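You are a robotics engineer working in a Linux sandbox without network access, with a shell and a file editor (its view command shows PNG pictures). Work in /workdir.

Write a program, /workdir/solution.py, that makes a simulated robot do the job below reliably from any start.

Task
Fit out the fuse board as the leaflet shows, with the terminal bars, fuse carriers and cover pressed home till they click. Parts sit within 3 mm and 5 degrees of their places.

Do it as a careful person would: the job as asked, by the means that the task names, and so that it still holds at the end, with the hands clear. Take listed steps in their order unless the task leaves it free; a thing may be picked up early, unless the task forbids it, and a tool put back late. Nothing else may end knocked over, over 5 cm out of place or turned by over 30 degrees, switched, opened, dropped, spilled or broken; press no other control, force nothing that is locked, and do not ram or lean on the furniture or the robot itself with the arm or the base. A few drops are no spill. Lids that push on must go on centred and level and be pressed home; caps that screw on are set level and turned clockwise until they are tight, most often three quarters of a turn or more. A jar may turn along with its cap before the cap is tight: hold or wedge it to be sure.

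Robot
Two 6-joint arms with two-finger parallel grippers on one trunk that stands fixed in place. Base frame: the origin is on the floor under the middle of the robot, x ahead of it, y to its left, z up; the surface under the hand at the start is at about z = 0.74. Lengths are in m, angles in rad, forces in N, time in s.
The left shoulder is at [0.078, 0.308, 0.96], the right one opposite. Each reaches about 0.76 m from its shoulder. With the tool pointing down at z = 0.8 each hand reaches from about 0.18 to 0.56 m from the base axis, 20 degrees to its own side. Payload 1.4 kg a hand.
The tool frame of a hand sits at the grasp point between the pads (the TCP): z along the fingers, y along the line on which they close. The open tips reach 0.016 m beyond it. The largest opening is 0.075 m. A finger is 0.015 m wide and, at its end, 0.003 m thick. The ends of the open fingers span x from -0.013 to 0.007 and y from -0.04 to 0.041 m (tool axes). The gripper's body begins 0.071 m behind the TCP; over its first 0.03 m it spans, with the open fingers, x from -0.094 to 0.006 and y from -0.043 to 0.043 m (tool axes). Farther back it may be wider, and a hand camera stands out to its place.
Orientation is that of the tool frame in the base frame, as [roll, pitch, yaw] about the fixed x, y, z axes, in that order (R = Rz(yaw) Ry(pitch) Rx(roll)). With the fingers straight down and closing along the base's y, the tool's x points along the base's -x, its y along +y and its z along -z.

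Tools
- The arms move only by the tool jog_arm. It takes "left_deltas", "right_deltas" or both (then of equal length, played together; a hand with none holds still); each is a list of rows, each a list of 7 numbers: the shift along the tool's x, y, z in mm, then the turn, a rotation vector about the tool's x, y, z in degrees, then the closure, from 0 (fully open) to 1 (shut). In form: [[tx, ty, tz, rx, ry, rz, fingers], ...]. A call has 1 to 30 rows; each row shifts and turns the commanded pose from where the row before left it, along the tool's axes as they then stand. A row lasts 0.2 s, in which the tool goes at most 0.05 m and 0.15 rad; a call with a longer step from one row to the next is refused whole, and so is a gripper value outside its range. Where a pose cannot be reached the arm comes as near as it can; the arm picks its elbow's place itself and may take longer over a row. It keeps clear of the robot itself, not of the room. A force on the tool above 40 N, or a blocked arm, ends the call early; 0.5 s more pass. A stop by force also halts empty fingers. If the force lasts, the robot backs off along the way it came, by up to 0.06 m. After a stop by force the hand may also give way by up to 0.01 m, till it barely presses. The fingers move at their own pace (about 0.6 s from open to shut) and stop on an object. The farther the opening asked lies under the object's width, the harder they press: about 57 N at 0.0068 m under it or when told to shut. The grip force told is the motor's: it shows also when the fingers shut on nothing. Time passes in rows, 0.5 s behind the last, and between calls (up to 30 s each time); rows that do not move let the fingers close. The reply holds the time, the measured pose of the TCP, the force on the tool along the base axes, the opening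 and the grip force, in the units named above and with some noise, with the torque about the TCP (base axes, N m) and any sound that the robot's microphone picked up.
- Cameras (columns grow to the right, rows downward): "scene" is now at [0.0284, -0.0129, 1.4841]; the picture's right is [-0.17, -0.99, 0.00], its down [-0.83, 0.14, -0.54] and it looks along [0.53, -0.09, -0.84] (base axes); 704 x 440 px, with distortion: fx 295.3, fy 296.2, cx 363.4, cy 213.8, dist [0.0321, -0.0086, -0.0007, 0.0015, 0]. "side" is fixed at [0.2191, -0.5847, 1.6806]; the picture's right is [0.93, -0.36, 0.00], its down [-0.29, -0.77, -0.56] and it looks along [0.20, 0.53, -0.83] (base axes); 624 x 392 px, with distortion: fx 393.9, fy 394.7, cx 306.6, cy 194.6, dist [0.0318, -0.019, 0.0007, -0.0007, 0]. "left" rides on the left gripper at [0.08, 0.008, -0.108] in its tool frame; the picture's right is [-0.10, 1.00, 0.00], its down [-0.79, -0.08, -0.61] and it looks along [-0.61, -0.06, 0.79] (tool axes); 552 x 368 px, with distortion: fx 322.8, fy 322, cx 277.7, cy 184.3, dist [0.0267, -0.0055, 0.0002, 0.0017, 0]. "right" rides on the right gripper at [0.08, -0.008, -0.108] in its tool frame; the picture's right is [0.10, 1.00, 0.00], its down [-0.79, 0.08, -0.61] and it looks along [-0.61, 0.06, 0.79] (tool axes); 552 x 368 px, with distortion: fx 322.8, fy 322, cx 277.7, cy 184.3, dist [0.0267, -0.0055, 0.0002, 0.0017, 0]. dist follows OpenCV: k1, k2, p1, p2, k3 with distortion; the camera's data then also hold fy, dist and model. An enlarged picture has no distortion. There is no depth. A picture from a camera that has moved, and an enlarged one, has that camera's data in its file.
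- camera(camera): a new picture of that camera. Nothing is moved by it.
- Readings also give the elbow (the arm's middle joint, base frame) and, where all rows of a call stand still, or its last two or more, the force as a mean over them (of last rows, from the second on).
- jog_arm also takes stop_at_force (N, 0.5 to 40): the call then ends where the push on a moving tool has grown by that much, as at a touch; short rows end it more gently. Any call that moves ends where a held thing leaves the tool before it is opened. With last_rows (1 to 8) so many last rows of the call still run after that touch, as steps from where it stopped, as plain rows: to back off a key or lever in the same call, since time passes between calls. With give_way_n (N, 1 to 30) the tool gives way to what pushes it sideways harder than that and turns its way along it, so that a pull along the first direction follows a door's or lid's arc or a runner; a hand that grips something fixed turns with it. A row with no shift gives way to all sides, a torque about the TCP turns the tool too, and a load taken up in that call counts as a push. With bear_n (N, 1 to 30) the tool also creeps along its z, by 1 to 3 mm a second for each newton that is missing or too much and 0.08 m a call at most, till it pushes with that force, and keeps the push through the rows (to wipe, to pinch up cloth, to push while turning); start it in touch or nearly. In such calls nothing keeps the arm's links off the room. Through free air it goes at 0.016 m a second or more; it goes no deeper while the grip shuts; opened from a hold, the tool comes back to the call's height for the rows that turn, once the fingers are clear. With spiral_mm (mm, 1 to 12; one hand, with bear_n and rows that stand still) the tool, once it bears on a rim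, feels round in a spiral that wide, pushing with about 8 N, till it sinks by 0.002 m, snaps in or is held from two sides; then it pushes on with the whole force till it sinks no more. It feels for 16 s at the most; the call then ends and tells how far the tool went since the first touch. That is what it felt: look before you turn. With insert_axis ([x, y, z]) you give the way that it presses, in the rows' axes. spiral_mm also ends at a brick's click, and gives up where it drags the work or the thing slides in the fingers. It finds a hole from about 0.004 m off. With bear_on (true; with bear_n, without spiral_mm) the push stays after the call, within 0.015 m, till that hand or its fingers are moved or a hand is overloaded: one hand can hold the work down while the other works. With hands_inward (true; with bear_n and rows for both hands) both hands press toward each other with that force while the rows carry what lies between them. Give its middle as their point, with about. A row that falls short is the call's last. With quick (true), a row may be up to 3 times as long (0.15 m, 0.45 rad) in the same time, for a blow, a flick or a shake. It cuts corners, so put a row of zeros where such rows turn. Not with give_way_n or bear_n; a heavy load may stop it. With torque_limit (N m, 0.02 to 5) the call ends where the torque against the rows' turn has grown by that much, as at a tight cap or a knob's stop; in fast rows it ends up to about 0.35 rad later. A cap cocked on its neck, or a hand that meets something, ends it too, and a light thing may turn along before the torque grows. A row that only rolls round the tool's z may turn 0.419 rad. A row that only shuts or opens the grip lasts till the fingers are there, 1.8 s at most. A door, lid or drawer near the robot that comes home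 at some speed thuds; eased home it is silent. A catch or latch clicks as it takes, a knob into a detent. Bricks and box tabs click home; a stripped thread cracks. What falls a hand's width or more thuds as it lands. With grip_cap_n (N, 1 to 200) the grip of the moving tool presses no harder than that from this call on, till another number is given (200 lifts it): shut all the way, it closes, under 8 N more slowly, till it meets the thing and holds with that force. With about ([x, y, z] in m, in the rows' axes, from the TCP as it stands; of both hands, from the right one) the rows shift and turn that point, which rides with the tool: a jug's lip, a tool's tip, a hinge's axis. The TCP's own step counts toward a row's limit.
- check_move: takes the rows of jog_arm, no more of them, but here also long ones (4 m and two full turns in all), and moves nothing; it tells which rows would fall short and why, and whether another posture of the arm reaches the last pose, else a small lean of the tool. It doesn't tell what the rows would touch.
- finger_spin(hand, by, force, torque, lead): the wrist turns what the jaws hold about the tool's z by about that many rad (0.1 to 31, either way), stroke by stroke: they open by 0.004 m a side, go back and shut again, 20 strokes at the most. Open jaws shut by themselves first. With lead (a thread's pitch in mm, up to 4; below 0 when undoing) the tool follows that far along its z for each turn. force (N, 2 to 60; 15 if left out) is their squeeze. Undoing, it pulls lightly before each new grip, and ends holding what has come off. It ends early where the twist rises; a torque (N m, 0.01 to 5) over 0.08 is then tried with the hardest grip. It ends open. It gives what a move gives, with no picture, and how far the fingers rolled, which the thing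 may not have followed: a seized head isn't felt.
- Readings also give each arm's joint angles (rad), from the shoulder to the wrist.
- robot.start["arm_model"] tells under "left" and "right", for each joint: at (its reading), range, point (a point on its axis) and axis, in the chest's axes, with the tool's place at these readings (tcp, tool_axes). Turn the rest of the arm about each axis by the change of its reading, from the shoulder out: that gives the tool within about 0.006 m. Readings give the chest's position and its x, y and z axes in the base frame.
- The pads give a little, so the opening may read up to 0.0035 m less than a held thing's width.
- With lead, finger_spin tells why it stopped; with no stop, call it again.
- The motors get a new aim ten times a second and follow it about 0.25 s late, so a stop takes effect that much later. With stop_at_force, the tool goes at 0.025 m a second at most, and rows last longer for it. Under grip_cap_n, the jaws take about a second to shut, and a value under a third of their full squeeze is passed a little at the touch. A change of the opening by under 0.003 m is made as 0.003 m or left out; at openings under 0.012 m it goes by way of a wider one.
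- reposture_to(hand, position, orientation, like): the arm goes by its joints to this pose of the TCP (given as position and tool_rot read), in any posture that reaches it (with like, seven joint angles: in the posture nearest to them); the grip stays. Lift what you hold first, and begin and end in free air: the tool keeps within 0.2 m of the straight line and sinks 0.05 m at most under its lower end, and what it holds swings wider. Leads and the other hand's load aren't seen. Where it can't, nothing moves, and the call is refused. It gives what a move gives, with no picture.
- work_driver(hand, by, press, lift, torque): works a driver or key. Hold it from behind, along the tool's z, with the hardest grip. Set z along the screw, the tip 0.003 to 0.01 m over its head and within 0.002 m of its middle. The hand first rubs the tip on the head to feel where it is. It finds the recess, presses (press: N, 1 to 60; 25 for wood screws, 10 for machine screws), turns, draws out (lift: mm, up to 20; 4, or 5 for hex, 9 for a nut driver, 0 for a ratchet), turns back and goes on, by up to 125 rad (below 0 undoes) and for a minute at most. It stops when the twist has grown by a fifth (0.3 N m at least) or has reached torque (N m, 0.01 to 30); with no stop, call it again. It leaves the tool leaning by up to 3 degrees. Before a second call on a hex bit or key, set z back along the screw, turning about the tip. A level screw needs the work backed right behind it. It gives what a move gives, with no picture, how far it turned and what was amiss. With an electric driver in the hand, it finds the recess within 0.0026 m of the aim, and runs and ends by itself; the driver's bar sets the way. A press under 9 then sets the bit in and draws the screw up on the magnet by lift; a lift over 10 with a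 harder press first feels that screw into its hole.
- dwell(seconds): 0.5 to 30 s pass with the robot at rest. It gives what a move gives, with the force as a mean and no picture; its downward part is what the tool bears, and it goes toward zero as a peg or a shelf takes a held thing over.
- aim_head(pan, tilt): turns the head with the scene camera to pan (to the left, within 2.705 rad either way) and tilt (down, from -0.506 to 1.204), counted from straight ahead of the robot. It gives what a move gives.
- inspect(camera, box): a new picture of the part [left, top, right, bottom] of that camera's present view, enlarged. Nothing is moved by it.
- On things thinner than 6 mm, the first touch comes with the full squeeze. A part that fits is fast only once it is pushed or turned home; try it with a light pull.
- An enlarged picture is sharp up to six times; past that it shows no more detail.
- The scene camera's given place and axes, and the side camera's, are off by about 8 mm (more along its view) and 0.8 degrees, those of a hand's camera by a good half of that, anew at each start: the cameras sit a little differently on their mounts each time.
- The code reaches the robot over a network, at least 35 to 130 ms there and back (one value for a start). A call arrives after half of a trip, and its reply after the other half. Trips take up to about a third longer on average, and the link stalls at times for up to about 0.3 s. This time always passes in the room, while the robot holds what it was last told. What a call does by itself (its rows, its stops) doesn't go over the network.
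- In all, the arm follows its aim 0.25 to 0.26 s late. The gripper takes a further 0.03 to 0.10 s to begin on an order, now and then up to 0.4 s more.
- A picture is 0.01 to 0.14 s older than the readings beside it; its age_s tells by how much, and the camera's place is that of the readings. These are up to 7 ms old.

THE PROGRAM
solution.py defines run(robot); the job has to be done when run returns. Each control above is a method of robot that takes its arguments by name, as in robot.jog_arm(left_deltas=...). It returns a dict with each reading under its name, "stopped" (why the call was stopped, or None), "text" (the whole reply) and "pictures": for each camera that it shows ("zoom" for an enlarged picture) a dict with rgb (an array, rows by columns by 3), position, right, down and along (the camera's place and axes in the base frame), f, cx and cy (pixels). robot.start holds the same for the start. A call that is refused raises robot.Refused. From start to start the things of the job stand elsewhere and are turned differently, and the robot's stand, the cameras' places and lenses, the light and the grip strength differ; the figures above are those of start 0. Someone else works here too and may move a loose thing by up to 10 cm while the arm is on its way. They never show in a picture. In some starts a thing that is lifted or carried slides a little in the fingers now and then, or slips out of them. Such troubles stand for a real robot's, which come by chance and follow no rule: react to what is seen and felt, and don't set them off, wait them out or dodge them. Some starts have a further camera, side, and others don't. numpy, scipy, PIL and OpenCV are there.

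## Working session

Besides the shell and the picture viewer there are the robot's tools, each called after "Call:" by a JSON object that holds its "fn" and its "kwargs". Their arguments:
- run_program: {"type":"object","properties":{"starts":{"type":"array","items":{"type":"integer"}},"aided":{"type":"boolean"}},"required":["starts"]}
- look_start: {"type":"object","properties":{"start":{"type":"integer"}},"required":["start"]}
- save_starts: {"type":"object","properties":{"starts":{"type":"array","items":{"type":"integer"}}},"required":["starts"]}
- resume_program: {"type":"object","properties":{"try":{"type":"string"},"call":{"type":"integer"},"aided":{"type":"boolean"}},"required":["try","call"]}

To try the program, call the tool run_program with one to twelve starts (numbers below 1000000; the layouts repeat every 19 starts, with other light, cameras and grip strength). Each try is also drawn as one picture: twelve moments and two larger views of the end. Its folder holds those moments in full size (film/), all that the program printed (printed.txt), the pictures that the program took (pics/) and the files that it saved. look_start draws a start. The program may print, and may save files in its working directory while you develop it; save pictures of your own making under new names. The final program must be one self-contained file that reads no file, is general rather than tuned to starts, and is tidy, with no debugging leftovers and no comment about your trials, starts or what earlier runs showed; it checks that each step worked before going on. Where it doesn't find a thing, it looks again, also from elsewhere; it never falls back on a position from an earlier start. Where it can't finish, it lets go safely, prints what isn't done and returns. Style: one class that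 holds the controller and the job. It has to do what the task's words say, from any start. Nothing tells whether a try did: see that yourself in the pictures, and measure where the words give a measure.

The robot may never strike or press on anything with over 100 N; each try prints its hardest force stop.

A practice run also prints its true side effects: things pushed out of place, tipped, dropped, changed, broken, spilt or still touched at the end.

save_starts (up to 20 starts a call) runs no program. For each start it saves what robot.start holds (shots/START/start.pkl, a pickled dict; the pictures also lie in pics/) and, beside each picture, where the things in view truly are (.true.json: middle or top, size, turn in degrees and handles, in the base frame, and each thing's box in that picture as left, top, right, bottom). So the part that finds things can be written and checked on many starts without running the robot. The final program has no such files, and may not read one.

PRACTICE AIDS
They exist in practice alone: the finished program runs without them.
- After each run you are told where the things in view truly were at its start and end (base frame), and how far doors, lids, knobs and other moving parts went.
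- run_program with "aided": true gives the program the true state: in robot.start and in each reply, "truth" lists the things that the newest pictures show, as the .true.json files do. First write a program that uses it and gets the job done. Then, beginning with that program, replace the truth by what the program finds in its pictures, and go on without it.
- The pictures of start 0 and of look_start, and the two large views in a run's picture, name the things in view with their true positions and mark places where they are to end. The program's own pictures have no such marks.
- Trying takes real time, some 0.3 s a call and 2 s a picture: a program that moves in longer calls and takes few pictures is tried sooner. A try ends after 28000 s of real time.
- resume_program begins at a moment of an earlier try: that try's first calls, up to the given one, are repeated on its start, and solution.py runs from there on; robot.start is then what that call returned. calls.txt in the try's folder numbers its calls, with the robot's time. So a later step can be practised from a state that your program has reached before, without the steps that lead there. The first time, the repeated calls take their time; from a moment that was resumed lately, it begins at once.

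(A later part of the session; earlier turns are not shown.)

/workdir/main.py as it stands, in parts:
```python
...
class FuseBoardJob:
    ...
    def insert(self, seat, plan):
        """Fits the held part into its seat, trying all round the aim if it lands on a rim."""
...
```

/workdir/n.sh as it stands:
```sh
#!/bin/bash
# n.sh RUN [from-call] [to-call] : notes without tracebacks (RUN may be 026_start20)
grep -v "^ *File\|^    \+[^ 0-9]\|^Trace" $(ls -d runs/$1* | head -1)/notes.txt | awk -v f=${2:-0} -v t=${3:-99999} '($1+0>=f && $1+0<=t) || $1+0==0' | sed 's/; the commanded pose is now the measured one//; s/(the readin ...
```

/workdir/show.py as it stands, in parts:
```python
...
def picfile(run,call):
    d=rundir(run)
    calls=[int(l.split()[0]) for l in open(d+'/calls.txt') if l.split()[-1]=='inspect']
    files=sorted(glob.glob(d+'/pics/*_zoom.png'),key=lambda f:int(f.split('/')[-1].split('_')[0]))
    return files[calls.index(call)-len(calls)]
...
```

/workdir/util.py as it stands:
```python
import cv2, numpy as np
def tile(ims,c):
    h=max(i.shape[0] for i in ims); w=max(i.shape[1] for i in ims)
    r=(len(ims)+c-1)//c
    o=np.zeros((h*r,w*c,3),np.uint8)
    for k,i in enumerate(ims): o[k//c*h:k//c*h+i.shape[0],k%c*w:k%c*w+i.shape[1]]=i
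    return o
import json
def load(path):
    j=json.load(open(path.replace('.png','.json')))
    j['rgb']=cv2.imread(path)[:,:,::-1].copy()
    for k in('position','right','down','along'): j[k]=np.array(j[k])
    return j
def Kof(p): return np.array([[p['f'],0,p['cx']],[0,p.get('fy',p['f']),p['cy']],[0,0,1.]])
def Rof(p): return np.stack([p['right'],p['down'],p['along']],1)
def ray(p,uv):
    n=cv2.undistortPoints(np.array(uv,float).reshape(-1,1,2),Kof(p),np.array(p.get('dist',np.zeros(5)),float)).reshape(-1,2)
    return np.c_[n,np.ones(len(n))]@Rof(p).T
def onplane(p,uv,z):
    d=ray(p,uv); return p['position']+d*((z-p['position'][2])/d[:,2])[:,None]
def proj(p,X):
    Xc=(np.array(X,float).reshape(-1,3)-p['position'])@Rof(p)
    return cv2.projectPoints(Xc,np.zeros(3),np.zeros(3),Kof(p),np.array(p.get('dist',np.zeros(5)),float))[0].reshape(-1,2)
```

Call:
{"fn": "run_program", "kwargs": {"starts": [76,77,78,80,83,84]}}

```text
start 76: the program ran to its end; ended at 1751 s after 954 calls; force stops 0; side effects: none; picture: runs/031_start76/film.png
truly, at the start (base frame, m): green fuse shield middle [0.379, 0.273, 0.747], turned -100.0 degrees; red fuse shield middle [0.566, 0.333, 0.747], turned -104.0 degrees; white fuse shield middle [0.483, 0.4, 0.747], turned -65.0 degrees; blue fuse shield middle [0.379, 0.107, 0.747], turned -64.0 degrees; red fuse shield middle [0.527, 0.279, 0.747], turned -93.0 degrees; yellow fuse shield middle [0.382, 0.206, 0.747], turned -78.0 degrees; white fuse shield middle [0.483, 0.35, 0.747], turned -84.0 degrees; blue fuse shield middle [0.524, 0.22, 0.747], turned -96.0 degrees; green fuse carrier middle [0.429, -0.437, 0.767], turned -77.0 degrees; red fuse carrier middle [0.394, -0.285, 0.767], turned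 -77.0 degrees; white fuse carrier middle [0.484, -0.318, 0.767], turned -77.0 degrees; blue fuse carrier middle [0.418, -0.387, 0.767], turned -77.0 degrees; red fuse carrier middle [0.507, -0.419, 0.767], turned -77.0 degrees; yellow fuse carrier middle [0.472, -0.267, 0.767], turned -77.0 degrees; white fuse carrier middle [0.406, -0.336, 0.767], turned -77.0 degrees; blue fuse carrier middle [0.496, -0.369, 0.767], turned -77.0 degrees
truly, at the end (base frame, m): green fuse shield middle [0.528, 0.128, 0.788], turned -90.0 degrees; red fuse shield middle [0.528, 0.016, 0.788], turned -90.0 degrees; white fuse shield middle [0.528, -0.04, 0.788], turned -90.0 degrees; blue fuse shield middle [0.528, 0.044, 0.788], turned -90.0 degrees; red fuse shield middle [0.528, 0.1, 0.788], turned -90.0 degrees; yellow fuse shield middle [0.528, -0.012, 0.788], turned -90.0 degrees; white fuse shield middle [0.528, 0.072, 0.788], turned -90.0 degrees; blue fuse shield middle [0.528, -0.068, 0.788], turned -90.0 degrees; green fuse carrier middle [0.528, 0.129, 0.796], turned -90.0 degrees; red fuse carrier middle [0.528, 0.1, 0.797], turned -90.0 degrees; white fuse carrier middle [0.528, 0.073, 0.796], turned -90.0 degrees; blue fuse carrier middle [0.528, 0.045, 0.796], turned -90.0 degrees; red fuse carrier middle [0.528, 0.017, 0.796], turned -90.0 degrees; yellow fuse carrier middle [0.528, -0.011, 0.796], turned -90.0 degrees; white fuse carrier middle [0.528, -0.039, 0.797], turned -90.0 degrees; blue fuse carrier middle [0.528, -0.067, 0.796], turned -91.0 degrees
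terminal bar 2: the terminal bar 2 is not in
terminal bar 2: the brass bar is not where it was
The fuse board is fitted out.

start 77: the program ran to its end; ended at 1757 s after 893 calls; force stops 0; side effects: none; picture: runs/031_start77/film.png
truly, at the start (base frame, m): green fuse shield middle [0.368, 0.201, 0.747], turned -81.0 degrees; red fuse shield middle [0.545, 0.349, 0.747], turned -90.0 degrees; white fuse shield middle [0.436, 0.297, 0.747], turned -83.0 degrees; blue fuse shield middle [0.409, 0.144, 0.747], turned -102.0 degrees; red fuse shield middle [0.674, 0.167, 0.747], turned -88.0 degrees; yellow fuse shield middle [0.352, 0.286, 0.747], turned -118.0 degrees; white fuse shield middle [0.559, 0.44, 0.747], turned -86.0 degrees; blue fuse shield middle [0.565, 0.251, 0.747], turned -94.0 degrees; green fuse carrier middle [0.43, -0.413, 0.767], turned -84.0 degrees; red fuse carrier middle [0.415, -0.257, 0.767], turned -84.0 degrees; white fuse carrier middle [0.5, -0.301, 0.767], turned -84.0 degrees; blue fuse carrier middle [0.425, -0.361, 0.767], turned -84.0 degrees; red fuse carrier middle [0.51, -0.405, 0.767], turned -84.0 degrees; yellow fuse carrier middle [0.495, -0.25, 0.767], turned -84.0 degrees; white fuse carrier middle [0.42, -0.309, 0.767], turned -84.0 degrees; blue fuse carrier middle [0.505, -0.353, 0.767], turned -84.0 degrees
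truly, at the end (base frame, m): green fuse shield middle [0.528, 0.129, 0.791], turned -90.0 degrees; red fuse shield middle [0.528, 0.1, 0.789], turned -90.0 degrees; white fuse shield middle [0.528, -0.04, 0.788], turned -90.0 degrees; blue fuse shield middle [0.528, -0.069, 0.788], turned -90.0 degrees; red fuse shield middle [0.528, 0.016, 0.788], turned -90.0 degrees; yellow fuse shield middle [0.528, -0.012, 0.788], turned -90.0 degrees; white fuse shield middle [0.528, 0.072, 0.788], turned -90.0 degrees; blue fuse shield middle [0.528, 0.044, 0.788], turned -90.0 degrees; green fuse carrier middle [0.528, 0.131, 0.798], turned -90.0 degrees; red fuse carrier middle [0.528, 0.102, 0.801], turned -90.0 degrees; white fuse carrier middle [0.499, -0.301, 0.767], turned -84.0 degrees; blue fuse carrier middle [0.528, 0.045, 0.8], turned -90.0 degrees; red fuse carrier middle [0.509, -0.405, 0.767], turned -84.0 degrees; yellow fuse carrier middle [0.494, -0.25, 0.767], turned -84.0 degrees; white fuse carrier middle [0.528, 0.073, 0.797], turned -90.0 degrees; blue fuse carrier middle [0.504, -0.353, 0.767], turned -84.0 degrees
terminal bar 2: the terminal bar 2 is not in
green carrier of way 1: the green carrier of way 1 does not click
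green carrier of way 1: the green carrier of way 1 does not click
green carrier of way 1: the green carrier of way 1 does not click
green carrier of way 1: the green carrier of way 1 does not click
green carrier of way 1: the green carrier of way 1 does not click
green carrier of way 1: the green carrier of way 1 does not click
green carrier of way 1: the green carrier of way 1 does not click
Stopping: the green carrier of way 1 could not be fitted.
Not done: green carrier of way 1, red carrier of way 2, blue carrier of way 4, red carrier of way 5, yellow carrier of way 6, white carrier of way 7, blue carrier of way 8, cover.

start 78: the program ran to its end; ended at 2329 s after 1219 calls; force stops 0; side effects: none; picture: runs/031_start78/film.png
truly, at the start (base frame, m): green fuse shield middle [0.406, 0.278, 0.747], turned -82.0 degrees; red fuse shield middle [0.56, 0.331, 0.747], turned -93.0 degrees; white fuse shield middle [0.412, 0.402, 0.747], turned -92.0 degrees; blue fuse shield middle [0.402, 0.223, 0.747], turned -88.0 degrees; red fuse shield middle [0.5, 0.285, 0.747], turned -99.0 degrees; yellow fuse shield middle [0.378, 0.341, 0.747], turned -114.0 degrees; white fuse shield middle [0.54, 0.389, 0.747], turned -100.0 degrees; blue fuse shield middle [0.537, 0.22, 0.747], turned -88.0 degrees; green fuse carrier middle [0.388, -0.37, 0.767], turned -111.0 degrees; red fuse carrier middle [0.444, -0.224, 0.767], turned -111.0 degrees; white fuse carrier middle [0.5, -0.302, 0.767], turned -111.0 degrees; blue fuse carrier middle [0.407, -0.321, 0.767], turned -111.0 degrees; red fuse carrier middle [0.462, -0.399, 0.767], turned -111.0 degrees; yellow fuse carrier middle [0.519, -0.254, 0.767], turned -111.0 degrees; white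 fuse carrier middle [0.426, -0.273, 0.767], turned -111.0 degrees; blue fuse carrier middle [0.481, -0.35, 0.767], turned -111.0 degrees
truly, at the end (base frame, m): green fuse shield middle [0.528, 0.128, 0.788], turned -90.0 degrees; red fuse shield middle [0.528, 0.1, 0.788], turned -90.0 degrees; white fuse shield middle [0.528, -0.04, 0.788], turned -90.0 degrees; blue fuse shield middle [0.528, 0.044, 0.788], turned -90.0 degrees; red fuse shield middle [0.528, 0.016, 0.788], turned -90.0 degrees; yellow fuse shield middle [0.528, -0.012, 0.788], turned -90.0 degrees; white fuse shield middle [0.528, 0.072, 0.788], turned -90.0 degrees; blue fuse shield middle [0.528, -0.068, 0.788], turned -90.0 degrees; green fuse carrier middle [0.528, 0.129, 0.796], turned -90.0 degrees; red fuse carrier middle [0.528, 0.101, 0.796], turned -90.0 degrees; white fuse carrier middle [0.528, -0.039, 0.796], turned -90.0 degrees; blue fuse carrier middle [0.528, 0.045, 0.796], turned -90.0 degrees; red fuse carrier middle [0.528, 0.017, 0.796], turned -90.0 degrees; yellow fuse carrier middle [0.528, -0.011, 0.797], turned -90.0 degrees; white fuse carrier middle [0.528, 0.073, 0.796], turned -90.0 degrees; blue fuse carrier middle [0.528, -0.067, 0.796], turned -90.0 degrees
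: the right arm cannot reach [574. -39. 828.]
terminal bar 2: the right arm cannot reach [574. -39. 828.]
terminal bar 2: the right arm cannot reach [574. -39. 828.]
terminal bar 2: the right arm cannot reach [574. -39. 828.]
terminal bar 2: the right arm cannot reach [574. -39. 828.]
terminal bar 2: the right arm cannot reach [574. -39. 828.]
terminal bar 2: the terminal bar 2 is not in
terminal bar 2: the right arm cannot reach [573. -36. 828.]
terminal bar 2: the right arm cannot reach [573. -36. 828.]
terminal bar 2: the right arm cannot reach [573. -36. 828.]
terminal bar 2: the right arm cannot reach [573. -36. 828.]
terminal bar 2: the right arm cannot reach [573. -36. 828.]
terminal bar 2: the right arm cannot reach [573. -36. 828.]
terminal bar 2: the right arm cannot reach [573. -36. 828.]
terminal bar 2: the right arm cannot reach [573. -36. 828.]
terminal bar 2: the right arm cannot reach [573. -36. 828.]
terminal bar 2: the right arm cannot reach [573. -36. 828.]
terminal bar 2: the right arm cannot reach [573. -36. 828.]
terminal bar 2: the right arm cannot reach [573. -36. 828.]
terminal bar 2: the terminal bar 2 is not in
terminal bar 2: the right arm cannot reach [572. -32. 816.]
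terminal bar 2: the right arm cannot reach [573. -34. 826.]
terminal bar 2: the right arm cannot reach [573. -34. 826.]
terminal bar 2: the right arm cannot reach [573. -34. 826.]
terminal bar 2: the right arm cannot reach [573. -34. 826.]
terminal bar 2: the right arm cannot reach [573. -34. 826.]
terminal bar 2: the right arm cannot reach [573. -34. 826.]
terminal bar 2: the right arm cannot reach [573. -34. 826.]
terminal bar 2: the right arm cannot reach [573. -34. 826.]
terminal bar 2: the terminal bar 2 is not in
red shield of way 5: the red shield is not where it was
green carrier of way 1: the right arm cannot reach [502. 125. 841.]
green carrier of way 1: the right arm cannot reach [502. 121. 846.]
green carrier of way 1: the right arm cannot reach [498. 123. 846.]
green carrier of way 1: the right arm cannot reach [505. 123. 846.]
green carrier of way 1: the right arm cannot reach [500. 125. 846.]
green carrier of way 1: the right arm cannot reach [500. 121. 846.]
green carrier of way 1: the right arm cannot reach [503. 125. 846.]
green carrier of way 1: the right arm cannot reach [503. 121. 846.]
green carrier of way 1: the right arm cannot reach [502. 123. 846.]
green carrier of way 1: the green carrier of way 1 is not in
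The fuse board is fitted out.

start 80: the program ran to its end; ended at 655 s after 275 calls; force stops 0; side effects: none; picture: runs/031_start80/film.png
truly, at the start (base frame, m): green fuse shield middle [0.397, 0.244, 0.747], turned -80.0 degrees; red fuse shield middle [0.591, 0.338, 0.747], turned -69.0 degrees; white fuse shield middle [0.396, 0.338, 0.747], turned -107.0 degrees; blue fuse shield middle [0.345, 0.158, 0.747], turned -62.0 degrees; red fuse shield middle [0.475, 0.255, 0.747], turned -88.0 degrees; yellow fuse shield middle [0.485, 0.298, 0.747], turned -91.0 degrees; white fuse shield middle [0.678, 0.357, 0.747], turned -72.0 degrees; blue fuse shield middle [0.439, 0.189, 0.747], turned -57.0 degrees; green fuse carrier middle [0.459, -0.413, 0.767], turned -92.0 degrees; red fuse carrier middle [0.464, -0.257, 0.767], turned -92.0 degrees; white fuse carrier middle [0.542, -0.312, 0.767], turned -92.0 degrees; blue fuse carrier middle [0.46, -0.361, 0.767], turned -92.0 degrees; red fuse carrier middle [0.538, -0.416, 0.767], turned -92.0 degrees; yellow fuse carrier middle [0.544, -0.26, 0.767], turned -92.0 degrees; white fuse carrier middle [0.462, -0.309, 0.767], turned -92.0 degrees; blue fuse carrier middle [0.54, -0.364, 0.767], turned -92.0 degrees
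truly, at the end (base frame, m): green fuse shield middle [0.397, 0.244, 0.747], turned -80.0 degrees; red fuse shield middle [0.591, 0.338, 0.747], turned -69.0 degrees; white fuse shield middle [0.396, 0.338, 0.747], turned -107.0 degrees; blue fuse shield middle [0.345, 0.158, 0.747], turned -62.0 degrees; red fuse shield middle [0.475, 0.255, 0.747], turned -88.0 degrees; yellow fuse shield middle [0.485, 0.298, 0.747], turned -91.0 degrees; white fuse shield middle [0.678, 0.357, 0.747], turned -72.0 degrees; blue fuse shield middle [0.439, 0.189, 0.747], turned -57.0 degrees; green fuse carrier middle [0.459, -0.413, 0.767], turned -92.0 degrees; red fuse carrier middle [0.464, -0.257, 0.767], turned -92.0 degrees; white fuse carrier middle [0.542, -0.312, 0.767], turned -92.0 degrees; blue fuse carrier middle [0.46, -0.361, 0.767], turned -92.0 degrees; red fuse carrier middle [0.538, -0.416, 0.767], turned -92.0 degrees; yellow fuse carrier middle [0.544, -0.26, 0.767], turned -92.0 degrees; white fuse carrier middle [0.462, -0.309, 0.767], turned -92.0 degrees; blue fuse carrier middle [0.54, -0.364, 0.767], turned -92.0 degrees
terminal bar 2: the right arm cannot reach [593. -29. 818.]
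terminal bar 2: the right arm cannot reach [591. -27. 823.]
terminal bar 2: the right arm cannot reach [591. -31. 823.]
terminal bar 2: the right arm cannot reach [589. -31. 818.]
terminal bar 2: the right arm cannot reach [592. -27. 823.]
terminal bar 2: the right arm cannot reach [592. -31. 823.]
terminal bar 2: the right arm cannot reach [590. -29. 823.]
terminal bar 2: the terminal bar 2 is not in
terminal bar 2: the brass bar is not where it was
terminal bar 2: the brass bar is not where it was
terminal bar 2: the brass bar is not where it was
terminal bar 2: the brass bar is not where it was
terminal bar 2: the brass bar is not where it was
terminal bar 2: the brass bar is not where it was
Stopping: the terminal bar 2 could not be fitted.
Not done: terminal bar 1, terminal bar 2, green shield of way 1, red shield of way 2, white shield of way 3, blue shield of way 4, red shield of way 5, yellow shield of way 6, white shield of way 7, blue shield of way 8, green carrier of way 1, red carrier of way 2, white carrier of way 3, blue carrier of way 4, red carrier of way 5, yellow carrier of way 6, white carrier of way 7, blue carrier of way 8, cover.

start 83: the program ran to its end; ended at 383 s after 142 calls; force stops 0; side effects: none; picture: runs/031_start83/film.png
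truly, at the start (base frame, m): green fuse shield middle [0.4, 0.253, 0.747], turned -104.0 degrees; red fuse shield middle [0.544, 0.335, 0.747], turned -82.0 degrees; white fuse shield middle [0.536, 0.441, 0.747], turned -111.0 degrees; blue fuse shield middle [0.475, 0.239, 0.747], turned -112.0 degrees; red fuse shield middle [0.553, 0.288, 0.747], turned -90.0 degrees; yellow fuse shield middle [0.391, 0.349, 0.747], turned -72.0 degrees; white fuse shield middle [0.471, 0.369, 0.747], turned -70.0 degrees; blue fuse shield middle [0.559, 0.237, 0.747], turned -90.0 degrees; green fuse carrier middle [0.462, -0.404, 0.767], turned -76.0 degrees; red fuse carrier middle [0.426, -0.252, 0.767], turned -76.0 degrees; white fuse carrier middle [0.516, -0.284, 0.767], turned -76.0 degrees; blue fuse carrier middle [0.45, -0.353, 0.767], turned -76.0 degrees; red fuse carrier middle [0.54, -0.385, 0.767], turned -76.0 degrees; yellow fuse carrier middle [0.503, -0.233, 0.767], turned -76.0 degrees; white fuse carrier middle [0.438, -0.303, 0.767], turned -76.0 degrees; blue fuse carrier middle [0.528, -0.334, 0.767], turned -76.0 degrees
truly, at the end (base frame, m): green fuse shield middle [0.4, 0.253, 0.747], turned -104.0 degrees; red fuse shield middle [0.544, 0.335, 0.747], turned -82.0 degrees; white fuse shield middle [0.536, 0.441, 0.747], turned -111.0 degrees; blue fuse shield middle [0.475, 0.239, 0.747], turned -112.0 degrees; red fuse shield middle [0.553, 0.288, 0.747], turned -90.0 degrees; yellow fuse shield middle [0.391, 0.349, 0.747], turned -72.0 degrees; white fuse shield middle [0.471, 0.369, 0.747], turned -70.0 degrees; blue fuse shield middle [0.559, 0.237, 0.747], turned -90.0 degrees; green fuse carrier middle [0.462, -0.404, 0.767],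 turned -76.0 degrees; red fuse carrier middle [0.426, -0.252, 0.767], turned -76.0 degrees; white fuse carrier middle [0.516, -0.284, 0.767], turned -76.0 degrees; blue fuse carrier middle [0.45, -0.353, 0.767], turned -76.0 degrees; red fuse carrier middle [0.54, -0.385, 0.767], turned -76.0 degrees; yellow fuse carrier middle [0.503, -0.233, 0.767], turned -76.0 degrees; white fuse carrier middle [0.438, -0.303, 0.767], turned -76.0 degrees; blue fuse carrier middle [0.528, -0.334, 0.767], turned -76.0 degrees
terminal bar 2: the fingers missed the brass bar
terminal bar 2: the brass bar cannot be got at
terminal bar 2: the brass bar cannot be got at
terminal bar 2: the brass bar cannot be got at
terminal bar 2: the brass bar cannot be got at
terminal bar 2: the brass bar cannot be got at
terminal bar 2: the brass bar cannot be got at
Stopping: the terminal bar 2 could not be fitted.
Not done: terminal bar 1, terminal bar 2, green shield of way 1, red shield of way 2, white shield of way 3, blue shield of way 4, red shield of way 5, yellow shield of way 6, white shield of way 7, blue shield of way 8, green carrier of way 1, red carrier of way 2, white carrier of way 3, blue carrier of way 4, red carrier of way 5, yellow carrier of way 6, white carrier of way 7, blue carrier of way 8, cover.

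start 84: the program ran to its end; ended at 565 s after 213 calls; force stops 0; side effects: none; picture: runs/031_start84/film.png
truly, at the start (base frame, m): green fuse shield middle [0.393, 0.3, 0.747], turned -81.0 degrees; red fuse shield middle [0.553, 0.339, 0.747], turned -87.0 degrees; white fuse shield middle [0.408, 0.395, 0.747], turned -75.0 degrees; blue fuse shield middle [0.403, 0.117, 0.747], turned -92.0 degrees; red fuse shield middle [0.479, 0.255, 0.747], turned -76.0 degrees; yellow fuse shield middle [0.48, 0.38, 0.747], turned -94.0 degrees; white fuse shield middle [0.541, 0.427, 0.747], turned -105.0 degrees; blue fuse shield middle [0.553, 0.235, 0.747], turned -103.0 degrees; green fuse carrier middle [0.488, -0.386, 0.767], turned -85.0 degrees; red fuse carrier middle [0.476, -0.231, 0.767], turned -85.0 degrees; white fuse carrier middle [0.56, -0.276, 0.767], turned -85.0 degrees; blue fuse carrier middle [0.484, -0.334, 0.767], turned -85.0 degrees; red fuse carrier middle [0.568, -0.38, 0.767], turned -85.0 degrees; yellow fuse carrier middle [0.555, -0.224, 0.767], turned -85.0 degrees; white fuse carrier middle [0.48, -0.282, 0.767], turned -85.0 degrees; blue fuse carrier middle [0.564, -0.328, 0.767], turned -85.0 degrees
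truly, at the end (base frame, m): green fuse shield middle [0.393, 0.3, 0.747], turned -81.0 degrees; red fuse shield middle [0.553, 0.339, 0.747], turned -87.0 degrees; white fuse shield middle [0.408, 0.395, 0.747], turned -75.0 degrees; blue fuse shield middle [0.403, 0.117, 0.747], turned -92.0 degrees; red fuse shield middle [0.479, 0.255, 0.747], turned -76.0 degrees; yellow fuse shield middle [0.48, 0.38, 0.747], turned -94.0 degrees; white fuse shield middle [0.541, 0.427, 0.747], turned -105.0 degrees; blue fuse shield middle [0.553, 0.235, 0.747], turned -103.0 degrees; green fuse carrier middle [0.488, -0.386, 0.767], turned -85.0 degrees; red fuse carrier middle [0.476, -0.231, 0.767], turned -85.0 degrees; white fuse carrier middle [0.56, -0.276, 0.767], turned -85.0 degrees; blue fuse carrier middle [0.484, -0.334, 0.767], turned -85.0 degrees; red fuse carrier middle [0.568, -0.38, 0.767], turned -85.0 degrees; yellow fuse carrier middle [0.555, -0.224, 0.767], turned -85.0 degrees; white fuse carrier middle [0.48, -0.282, 0.767], turned -85.0 degrees; blue fuse carrier middle [0.564, -0.328, 0.767], turned -85.0 degrees
terminal bar 1: the brass bar is not where it was
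terminal bar 1: the brass bar cannot be got at
terminal bar 1: the brass bar cannot be got at
terminal bar 1: the fingers missed the brass bar
terminal bar 2: there is no brass bar to be seen
terminal bar 2: there is no brass bar to be seen
terminal bar 2: there is no brass bar to be seen
terminal bar 2: there is no brass bar to be seen
terminal bar 2: there is no brass bar to be seen
terminal bar 2: there is no brass bar to be seen
terminal bar 2: there is no brass bar to be seen
Stopping: the terminal bar 2 could not be fitted.
Not done: terminal bar 1, terminal bar 2, green shield of way 1, red shield of way 2, white shield of way 3, blue shield of way 4, red shield of way 5, yellow shield of way 6, white shield of way 7, blue shield of way 8, green carrier of way 1, red carrier of way 2, white carrier of way 3, blue carrier of way 4, red carrier of way 5, yellow carrier of way 6, white carrier of way 7, blue carrier of way 8, cover.
```

```bash
cd /workdir; ./n.sh 031_start83 38 142 | grep -v "settle\|checkpoint" | head -70
```

```text
  40    98 loose 0.74 0.96 [-1.5 -0.6 -2.0 0.3 0.6 -0.1]
  42   100 loose 0.77 0.92 [-1.1 0.7 0.6 0.2 0.3 -0.4]
  45   107 gripped [0.7 0.1 0.6] 9.00
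  47   110 held 0.78 0.78 [0.2 -1.5 -1.6 1.1 0.9 0.1]
  53   126 bear 2 [0.0 0.0] [-4.4 -1.6 6.0] [3.6 1.4 4.9] [0.1 -1.1 -0.2] None
  54   127 eased [3.5 1.7 4.2]
  56   132 == terminal bar 1 left -10 0 0 24.00 36.08
  63   152 loose 0.60 0.98 [2.8 1.4 1.5 -0.1 -0.1 -0.0]
  65   154 loose 0.52 0.93 [-0.2 0.4 0.3 -0.0 -0.0 0.0]
  68   161 gripped [0.3 -0.0 0.1] 9.30
  70   164 held 0.50 0.97 [-0.0 0.0 0.5 -0.7 0.0 -0.2]
  75   172 held 0.75 0.79 [0.2 0.2 0.4 -0.1 0.1 -0.3]
  75   172 board 0.83 0.55 [0.3 -0.4 -0.7 -0.3 -0.1 0.0] [0.2 0.2 0.3 0.2 0.1 0.1]
  79   179 held 0.74 0.77 [0.1 -0.3 1.2 -0.7 0.1 -0.4]
  79   179 board 0.77 0.44 [0.9 -0.1 -0.1 -0.1 -0.2 0.0] [0.2 0.1 0.3 0.2 0.2 0.1]
  82   183 held 0.72 0.72 [-0.0 -0.3 1.3 -0.8 -0.0 -0.3]
  82   183 held 0.72 0.76 [0.1 -1.4 2.0 -3.5 -0.0 -0.7]
  82   183 board 0.82 0.35 [-0.0 0.1 0.2 -0.1 -0.2 -0.1] [0.2 0.1 0.3 0.2 0.2 0.1]
  84   186 held 0.73 0.67 [0.0 -0.2 1.0 -0.6 -0.0 -0.2]
  84   186 held 0.73 0.74 [0.1 -2.2 0.9 -6.0 -0.0 -0.5]
  84   186 board 0.78 0.39 [-0.7 -0.1 -0.1 -0.1 -0.2 -0.1] [0.2 0.1 0.3 0.2 0.2 0.1]
  86   192 bear 4 [0.0 0.0] [1.1 0.1 4.1] [-0.2 -0.2 2.8] [0.1 0.1 0.0] False
  87   193 eased [0.3 -1.3 3.9]
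  90   197 board 0.78 0.67 [1.6 0.2 -0.0 -0.2 -0.3 0.2] [0.3 0.1 0.2 0.1 0.1 0.1]
  90   197 seated 0.69 0.73 [0.2 -0.5 2.9 0.1 0.5 -0.5]
  91   199 == relay [752.4 -345.6] right 48 -20 -50 46.00 167.60 [360.0 -120.0] -90.00
  98   222 loose 0.72 0.85 [1.6 0.3 -3.0 0.1 0.2 0.4]
  98   222 == relay [750.8 -345.7] right 48 -20 -50 46.00 144.83 [360.0 -120.0] -90.00
 101   227 loose 0.72 0.74 [1.8 0.4 -3.1 0.3 0.3 0.0]
 101   227 == relay [749.0 -345.8] right 48 -20 -50 46.00 141.46 [360.0 -120.0] -90.00
 103   231 loose 0.71 0.84 [-0.1 1.5 -1.8 0.2 0.3 -0.3]
 103   231 == relay [748.8 -347.3] right 48 -20 -50 46.00 141.23 [360.0 -120.0] -90.00
 105   235 loose 0.68 0.80 [-1.0 -0.8 -0.4 0.2 0.3 -0.3]
 107   238 loose 0.76 0.79 [1.3 2.6 -2.5 0.1 0.1 -0.2]
 111   247 gripped [1.0 0.2 2.4] 0.00
 112   248 MISHAP the fingers missed the brass bar
 119   260 survey 18 of 18
 120   278 MISHAP the brass bar cannot be got at
 124   282 survey 18 of 18
 125   300 MISHAP the brass bar cannot be got at
 129   303 survey 18 of 18
 130   322 MISHAP the brass bar cannot be got at
 133   322 survey 18 of 18
 134   342 MISHAP the brass bar cannot be got at
 137   342 survey 18 of 18
 138   362 MISHAP the brass bar cannot be got at
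 141   362 survey 18 of 18
 142   383 MISHAP the brass bar cannot be got at
 142   383 cpu 175.89 MB 374.85
```

```bash
cd /workdir; ./n.sh 031_start84 38 213 | grep -v "checkpoint" | head -110
```

```text
  40    92 loose -0.01 0.00 [-0.2 -0.0 -0.1 -0.0 0.0 -0.0]
  40    92 MISHAP the brass bar is not where it was
  46   102 survey 18 of 19
  47   119 == relay [746.9 -266.1] right 48 -20 -50 46.00 165.51 [360.0 -60.0] -45.00
  51   133 loose 0.73 0.86 [-3.0 -3.3 -3.7 -0.4 -0.1 0.0]
  51   133 == relay [743.5 -269.1] right 48 -20 -35 38.00 151.84 [360.0 -60.0] -45.00
  54   138 loose 0.73 0.86 [-0.8 -3.9 -2.6 -0.7 -0.4 -1.2]
  54   138 == relay [742.3 -272.9] right 48 -20 -35 38.00 147.56 [360.0 -60.0] -45.00
  57   142 loose 0.72 0.90 [-0.3 0.7 -2.0 -0.5 -0.1 -0.2]
  57   142 == relay [742.1 -272.2] right 48 -20 -35 38.00 146.59 [360.0 -60.0] -45.00
  59   146 loose 0.72 0.89 [0.3 0.2 -1.9 -0.5 -0.2 0.3]
  59   146 == relay [742.4 -272.0] right 48 -20 -35 38.00 147.69 [360.0 -60.0] -45.00
  61   149 loose 0.71 0.91 [-0.1 -0.1 -1.6 -0.6 -0.2 -0.4]
  61   149 == relay [742.3 -272.1] right 48 -20 -35 38.00 146.65 [360.0 -60.0] -45.00
  63   152 loose 0.71 0.91 [-0.0 0.3 -1.7 -0.6 -0.2 0.2]
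  63   152 MISHAP the brass bar cannot be got at
  70   163 survey 18 of 19
  71   181 == relay [746.9 -266.1] right 48 -20 -50 46.00 180.77 [360.0 -60.0] -45.00
  75   194 loose 0.70 0.91 [-3.0 -4.6 -3.4 -0.5 -0.1 -0.3]
  75   194 == relay [743.4 -270.4] right 48 -20 -35 38.00 191.00 [360.0 -60.0] -45.00
  78   199 loose 0.72 0.82 [-1.4 -1.9 -2.2 -0.4 -0.5 -0.3]
  78   199 == relay [741.8 -272.1] right 48 -20 -35 38.00 187.44 [360.0 -60.0] -45.00
  81   204 loose 0.69 0.86 [0.9 -0.4 -1.6 -0.4 -0.3 -0.3]
  81   204 == relay [742.7 -272.6] right 48 -20 -35 38.00 188.58 [360.0 -60.0] -45.00
  83   207 loose 0.71 0.87 [-0.2 1.0 -1.6 -0.6 0.0 0.0]
  83   207 == relay [742.6 -271.6] right 48 -20 -35 38.00 188.39 [360.0 -60.0] -45.00
  85   211 loose 0.73 0.86 [-0.2 -0.6 -1.3 -0.6 -0.2 -0.0]
  85   211 == relay [742.3 -272.2] right 48 -20 -35 38.00 187.82 [360.0 -60.0] -45.00
  87   215 loose 0.71 0.87 [-0.0 1.1 -2.2 -0.4 -0.2 0.2]
  87   215 MISHAP the brass bar cannot be got at
  94   225 survey 18 of 19
  95   243 == relay [746.9 -266.1] right 48 -20 -50 46.00 195.27 [360.0 -60.0] -45.00
  99   256 loose 0.78 0.87 [-3.3 -4.4 -3.3 -0.5 -0.1 -0.2]
  99   256 == relay [743.1 -270.2] right 44 -20 -50 46.00 213.48 [360.0 -60.0] -45.00
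 102   261 loose 0.75 0.90 [-1.3 2.3 -3.1 -0.6 -0.0 -0.3]
 102   261 == relay [742.1 -267.7] right 48 -20 -35 38.00 227.64 [360.0 -60.0] -45.00
 105   266 loose 0.73 0.89 [1.6 -4.1 -0.7 -0.6 -0.4 -0.3]
 106   268   settle [-0.6 0.3 -1.4]
 107   268 loose 0.72 0.81 [-1.2 -0.2 -1.7 -0.3 -0.1 0.4]
 108   272   settle [0.5 0.9 3.0]
 109   273 gripped [0.5 0.9 3.0] 0.00
 110   275 MISHAP the fingers missed the brass bar
 117   286 survey 18 of 19
 118   303 == drag [756.9 -265.1] right [-52.4 29.3 -0.0]
 122   315 loose 0.71 0.68 [0.2 4.0 -3.0 0.0 -0.4 -0.2]
 123   317   settle [1.9 2.1 5.4]
 124   319   settle [1.1 1.3 3.0]
 125   319 loose 0.70 0.76 [1.2 -0.8 0.8 -0.2 0.2 0.4]
 126   322 hooked [0.2 0.3 2.5]
 127   326 dragged [-48.8 24.7 0.1] [3.4 -0.3 0.5]
 131   331 loose 0.68 0.86 [-6.6 2.7 -0.6 -0.4 0.1 -2.8]
 131   331 == relay [706.2 -243.5] right 40 -20 0 28.00 107.83 [360.0 -60.0] -45.00
 135   345 loose 0.80 1.00 [-3.3 4.4 -2.2 0.3 0.1 -0.9]
 136   347   settle [-0.3 1.9 0.4]
 137   347 loose 0.78 0.85 [-0.5 -0.0 0.1 0.0 0.1 0.4]
 138   350   settle [0.5 1.3 2.8]
 139   352   settle [-0.1 0.6 1.2]
 140   354 gripped [-0.1 0.6 1.2] 8.90
 142   356 held 0.74 0.78 [0.2 -0.8 -0.7 2.3 -1.3 0.4]
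 146   367   settle [0.7 -0.5 1.3]
 148   371 bear 2 [0.0 0.0] [-1.5 -0.9 2.5] [3.3 0.8 4.5] [0.3 -0.8 -0.1] None
 149   372 eased [3.3 1.2 3.6]
 151   376 == terminal bar 1 left -20 0 0 24.00 40.50
 158   396 loose 0.59 0.90 [6.1 -2.0 3.8 -0.4 -0.0 -0.8]
 159   399   settle [-0.8 -0.8 0.4]
 160   399 loose 0.61 0.92 [0.5 0.1 0.9 -0.1 0.0 -0.1]
 161   402   settle [-0.1 -2.3 2.7]
 162   404   settle [-1.2 0.2 0.4]
 163   405 gripped [-1.2 0.2 0.4] 9.20
 165   408 held 0.57 0.95 [0.2 0.1 -0.2 0.1 0.1 0.0]
 170   426   settle [-1.3 -1.2 0.4]
 171   426 held 0.75 0.98 [-0.0 0.2 -0.2 0.7 -0.0 0.2]
 171   426 board 0.86 0.72 [0.7 0.0 -0.7 -0.3 -0.1 -0.0] [0.4 0.2 0.2 0.2 0.2 0.1]
 172   429   settle [-0.4 -1.2 3.1]
 173   431   settle [-1.0 -0.5 1.8]
 174   432   settle [-0.2 -0.5 1.5]
 175   432 held 0.76 0.93 [-0.0 0.2 -0.2 0.6 -0.0 0.2]
 175   432 board 0.89 0.67 [0.6 0.0 -0.3 0.0 0.0 0.2] [0.4 0.2 0.2 0.2 0.2 0.1]
 175   432 off [-0.3 -1.0 14.9]
 177   438 bear 4 [0.0 0.0] [-0.9 -0.1 4.1] [-0.0 0.2 4.3] [0.2 0.1 -0.0] False
 178   439 eased [0.7 0.3 1.8]
 183   445 board 0.84 0.73 [-0.6 -0.6 -0.2 -0.2 -0.0 -0.1] [0.2 0.2 0.2 0.2 0.1 0.1]
 183   445 seated 0.77 0.78 [0.3 0.2 2.5 1.0 -0.3 0.0]
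 184   447 MISHAP there is no brass bar to be seen
 191   457 survey 17 of 18
 192   475 MISHAP there is no brass bar to be seen
 196   476 survey 17 of 18
 197   494 MISHAP there is no brass bar to be seen
 200   494 survey 17 of 18
 201   512 MISHAP there is no brass bar to be seen
 204   512 survey 17 of 18
 205   530 MISHAP there is no brass bar to be seen
 208   530 survey 17 of 18
 209   548 MISHAP there is no brass bar to be seen
 212   548 survey 17 of 18
 213   565 MISHAP there is no brass bar to be seen
 213   565 cpu 262.21 MB 366.86
```

```bash
cd /workdir; python3 - <<'EOF'
import sys; sys.path.insert(0,'/workdir')
from show import *
ims=[]
for run,cs in (('031_start84',(20,40,44)),('031_start83',(20,107,117)),('031_start80',(20,))):
    for c in cs:
        try: ims.append(cv2.resize(cv2.imread(picfile(run,c)),(560,370)))
        except Exception as e: print(run,c,e)
cv2.imwrite('tmp/a.png',tile(ims,3))
EOF
./n.sh 031_start84 0 40 | tail -8;  ./n.sh 031_start80 38 275 | grep -v "checkpoint\|settle" | tail -82
```

```text
  28    54 board 0.94 0.74 [1.2 -0.4 1.2 -0.3 0.0 0.2] [0.4 0.3 0.3 0.2 0.2 0.1]
  32    67 board 0.87 0.80 [-1.2 0.2 -6.2 -1.3 0.4 1.6] [0.2 0.3 0.4 0.1 0.1 0.0]
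  34    70 board 0.82 0.62 [-0.8 -1.5 1.8 0.4 -0.0 -0.2] [0.1 0.4 0.3 0.1 0.1 0.1]
  36    76 board 0.87 0.80 [1.3 0.3 0.3 0.1 -0.1 -0.1] [0.4 0.3 0.3 0.2 0.2 0.1]
  37    78 checkpoint
  37    78 == relay [658.6 -251.0] right 0 20 0 26.00 94.00 [360.0 -60.0] -45.00
  40    92 loose -0.01 0.00 [-0.2 -0.0 -0.1 -0.0 0.0 -0.0]
  40    92 MISHAP the brass bar is not where it was
 110   226 == terminal bar 2 right 35 -20 -20 30.00 91.09
 115   241 loose 0.78 1.00 [1.5 6.2 -0.9 0.9 -0.4 -0.2]
 118   246 loose 0.75 0.87 [-0.4 2.9 0.2 0.1 -0.3 0.5]
 121   252 gripped [1.1 0.2 1.8] 8.80
 123   255 held 0.78 0.95 [-0.1 -2.9 -2.1 -2.1 -1.5 -0.2]
 128   264 held 0.73 0.68 [-0.1 -0.2 -0.9 2.4 -2.9 -0.2]
 128   264 held 0.73 0.76 [-0.1 -2.0 -2.5 -1.8 -1.9 -0.3]
 128   264 board 0.83 0.74 [0.1 0.8 0.0 -0.8 0.3 0.4] [0.1 0.1 0.2 0.1 0.1 0.1]
 132   271 held 0.71 0.69 [-0.1 -2.1 -1.3 -0.4 -0.7 -0.5]
 132   271 held 0.71 0.77 [-0.1 -1.3 -2.3 -0.9 -1.4 -0.3]
 132   271 board 0.82 0.75 [0.7 -0.4 -0.8 0.1 0.0 0.2] [0.1 0.1 0.2 0.1 0.1 0.1]
 132   271 off [0.8 -3.1 12.9]
 138   284 bear 4 [0.0 0.0] [-2.9 -1.1 4.9] [1.1 0.5 10.0] [0.5 -0.0 0.0] False
 140   286 held 0.77 0.73 [-0.0 -2.1 -0.6 2.7 -0.9 -0.5]
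 140   286 held 0.76 0.84 [-0.4 1.4 -2.4 4.2 -1.8 0.2]
 140   286 board 0.81 0.73 [0.2 -0.2 -0.2 -0.1 -0.0 0.1] [0.1 0.1 0.2 0.1 0.1 0.1]
 145   295 held 0.79 0.65 [-0.1 -1.0 -1.6 2.6 -0.3 -0.5]
 145   295 held 0.80 0.84 [-0.1 -0.5 -2.7 1.5 -0.4 -0.5]
 145   295 board 0.79 0.74 [-0.7 0.2 -0.0 0.0 -0.0 0.0] [0.1 0.1 0.2 0.1 0.1 0.1]
 145   295 off [0.0 2.2 11.4]
 150   306 bear 4 [0.0 0.0] [-3.5 -1.5 2.8] [1.1 2.2 8.3] [0.6 -0.2 0.1] False
 152   309 held 0.65 0.50 [-0.2 2.5 -0.3 0.8 -0.8 -0.3]
 152   309 held 0.74 0.96 [0.1 0.4 -2.3 6.4 -1.0 -0.6]
 152   309 board 0.85 0.72 [-0.6 0.5 0.6 -0.0 -0.1 0.0] [0.1 0.1 0.3 0.1 0.1 0.1]
 155   314 held 0.76 0.88 [0.1 0.4 -0.2 0.1 -2.0 0.6]
 155   314 board 0.82 0.76 [1.0 -0.5 -0.6 0.0 0.1 0.1] [0.1 0.1 0.3 0.1 0.1 0.1]
 155   314 off [-0.3 -1.0 10.5]
 155   314 mishap the right arm cannot reach [593. -29. 818.]
 156   316 mishap the right arm cannot reach [591. -27. 823.]
 159   320 mishap the right arm cannot reach [591. -31. 823.]
 162   324 held 0.79 0.79 [-0.1 0.1 -0.1 -0.0 0.5 -0.6]
 162   324 board 0.85 0.77 [1.3 0.0 0.8 -0.0 0.1 0.1] [0.1 0.1 0.2 0.1 0.1 0.1]
 167   332 held 0.78 0.89 [-0.0 -0.4 0.2 -0.6 0.3 0.3]
 167   332 board 0.85 0.76 [-0.0 -0.3 -0.3 -0.0 0.0 0.0] [0.1 0.1 0.2 0.1 0.1 0.1]
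 167   332 off [0.1 -1.3 16.0]
 169   338 bear 4 [0.0 0.0] [0.0 -0.7 4.1] [2.8 1.2 7.1] [0.7 -0.3 -0.2] False
 171   340 held 0.75 0.92 [-0.1 1.4 -0.1 3.2 0.8 0.1]
 171   340 board 0.85 0.70 [-1.8 0.5 -0.0 -0.0 0.0 -0.1] [0.1 0.1 0.2 0.1 0.1 0.1]
 174   345 held 0.77 0.97 [0.1 1.8 -0.3 3.4 0.4 0.0]
 174   345 board 0.82 0.76 [1.0 -0.3 0.3 0.0 0.0 0.1] [0.1 0.1 0.3 0.1 0.1 0.1]
 174   345 off [0.2 -0.0 13.6]
 176   350 bear 4 [0.0 0.0] [1.1 0.0 3.2] [1.4 1.0 9.5] [0.4 -0.0 -0.1] False
 178   353 held 0.80 0.92 [-0.0 0.9 0.3 3.7 0.7 -0.0]
 178   353 board 0.85 0.76 [0.1 -0.2 -0.7 0.0 0.1 0.1] [0.1 0.1 0.2 0.1 0.1 0.1]
 181   357 held 0.84 0.92 [-0.0 0.9 0.3 3.5 0.7 -0.0]
 181   357 board 0.87 0.74 [0.2 -0.2 -0.2 -0.0 0.0 0.0] [0.1 0.1 0.2 0.1 0.1 0.1]
 181   357 off [-0.1 -0.2 14.6]
 183   363 bear 4 [0.0 0.0] [0.8 0.1 4.1] [1.8 0.0 7.9] [0.3 -0.0 0.4] False
 185   365 held 0.78 0.78 [-0.1 3.1 -0.3 7.1 0.0 0.0]
 185   365 board 0.86 0.75 [-1.0 0.3 0.2 0.0 0.0 0.0] [0.1 0.1 0.2 0.1 0.1 0.1]
 185   365 mishap the right arm cannot reach [589. -31. 818.]
 188   370 mishap the right arm cannot reach [592. -27. 823.]
 191   374 mishap the right arm cannot reach [592. -31. 823.]
 194   377 mishap the right arm cannot reach [590. -29. 823.]
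 195   379 MISHAP the terminal bar 2 is not in
 201   395 bear 2 [0.0 0.0] [-1.1 0.8 2.8] [1.4 -2.1 5.6] [0.4 -0.0 -0.3] None
 202   395 eased [1.4 -1.9 5.2]
 210   408 survey 18 of 18
 211   426 == relay [711.4 -394.8] right 48 -20 0 28.00 120.55 [360.0 -120.0] 0.00
 215   439 loose 0.50 0.37 [-1.2 -1.7 0.8 -0.0 0.1 -0.0]
 215   439 MISHAP the brass bar is not where it was
 221   449 survey 18 of 18
 222   467 == relay [711.4 -394.8] right 40 -20 -20 30.00 146.28 [405.0 -120.0] 0.00
 226   480 loose 0.52 0.40 [1.2 3.5 -2.2 0.1 -0.1 0.1]
 226   480 MISHAP the brass bar is not where it was
 232   490 survey 18 of 18
 233   507 == relay [711.4 -394.8] right 48 -20 0 28.00 175.55 [360.0 -120.0] 0.00
 237   521 loose 0.49 0.18 [0.6 -0.3 -1.4 0.1 -0.1 -3.3]
 237   521 MISHAP the brass bar is not where it was
 243   531 survey 18 of 18
 244   548 == relay [711.4 -394.8] right 40 -20 -20 30.00 202.09 [405.0 -120.0] 0.00
 248   562 loose 0.51 0.43 [1.2 3.6 -1.9 0.1 -0.1 0.0]
 248   562 MISHAP the brass bar is not where it was
 254   572 survey 18 of 18
 255   588 == relay [711.4 -394.8] right 48 -20 0 28.00 230.55 [360.0 -120.0] 0.00
 259   602 loose 0.40 0.28 [0.2 1.0 -0.8 0.0 0.0 -0.1]
 259   602 MISHAP the brass bar is not where it was
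 265   612 survey 18 of 18
 266   629 == relay [711.4 -394.7] right 40 -20 -20 30.00 256.81 [405.0 -120.0] 0.00
 270   643 loose 0.48 0.38 [1.7 4.0 -1.4 0.1 -0.1 0.2]
 270   643 MISHAP the brass bar is not where it was
 275   655 cpu 199.24 MB 363.68
```

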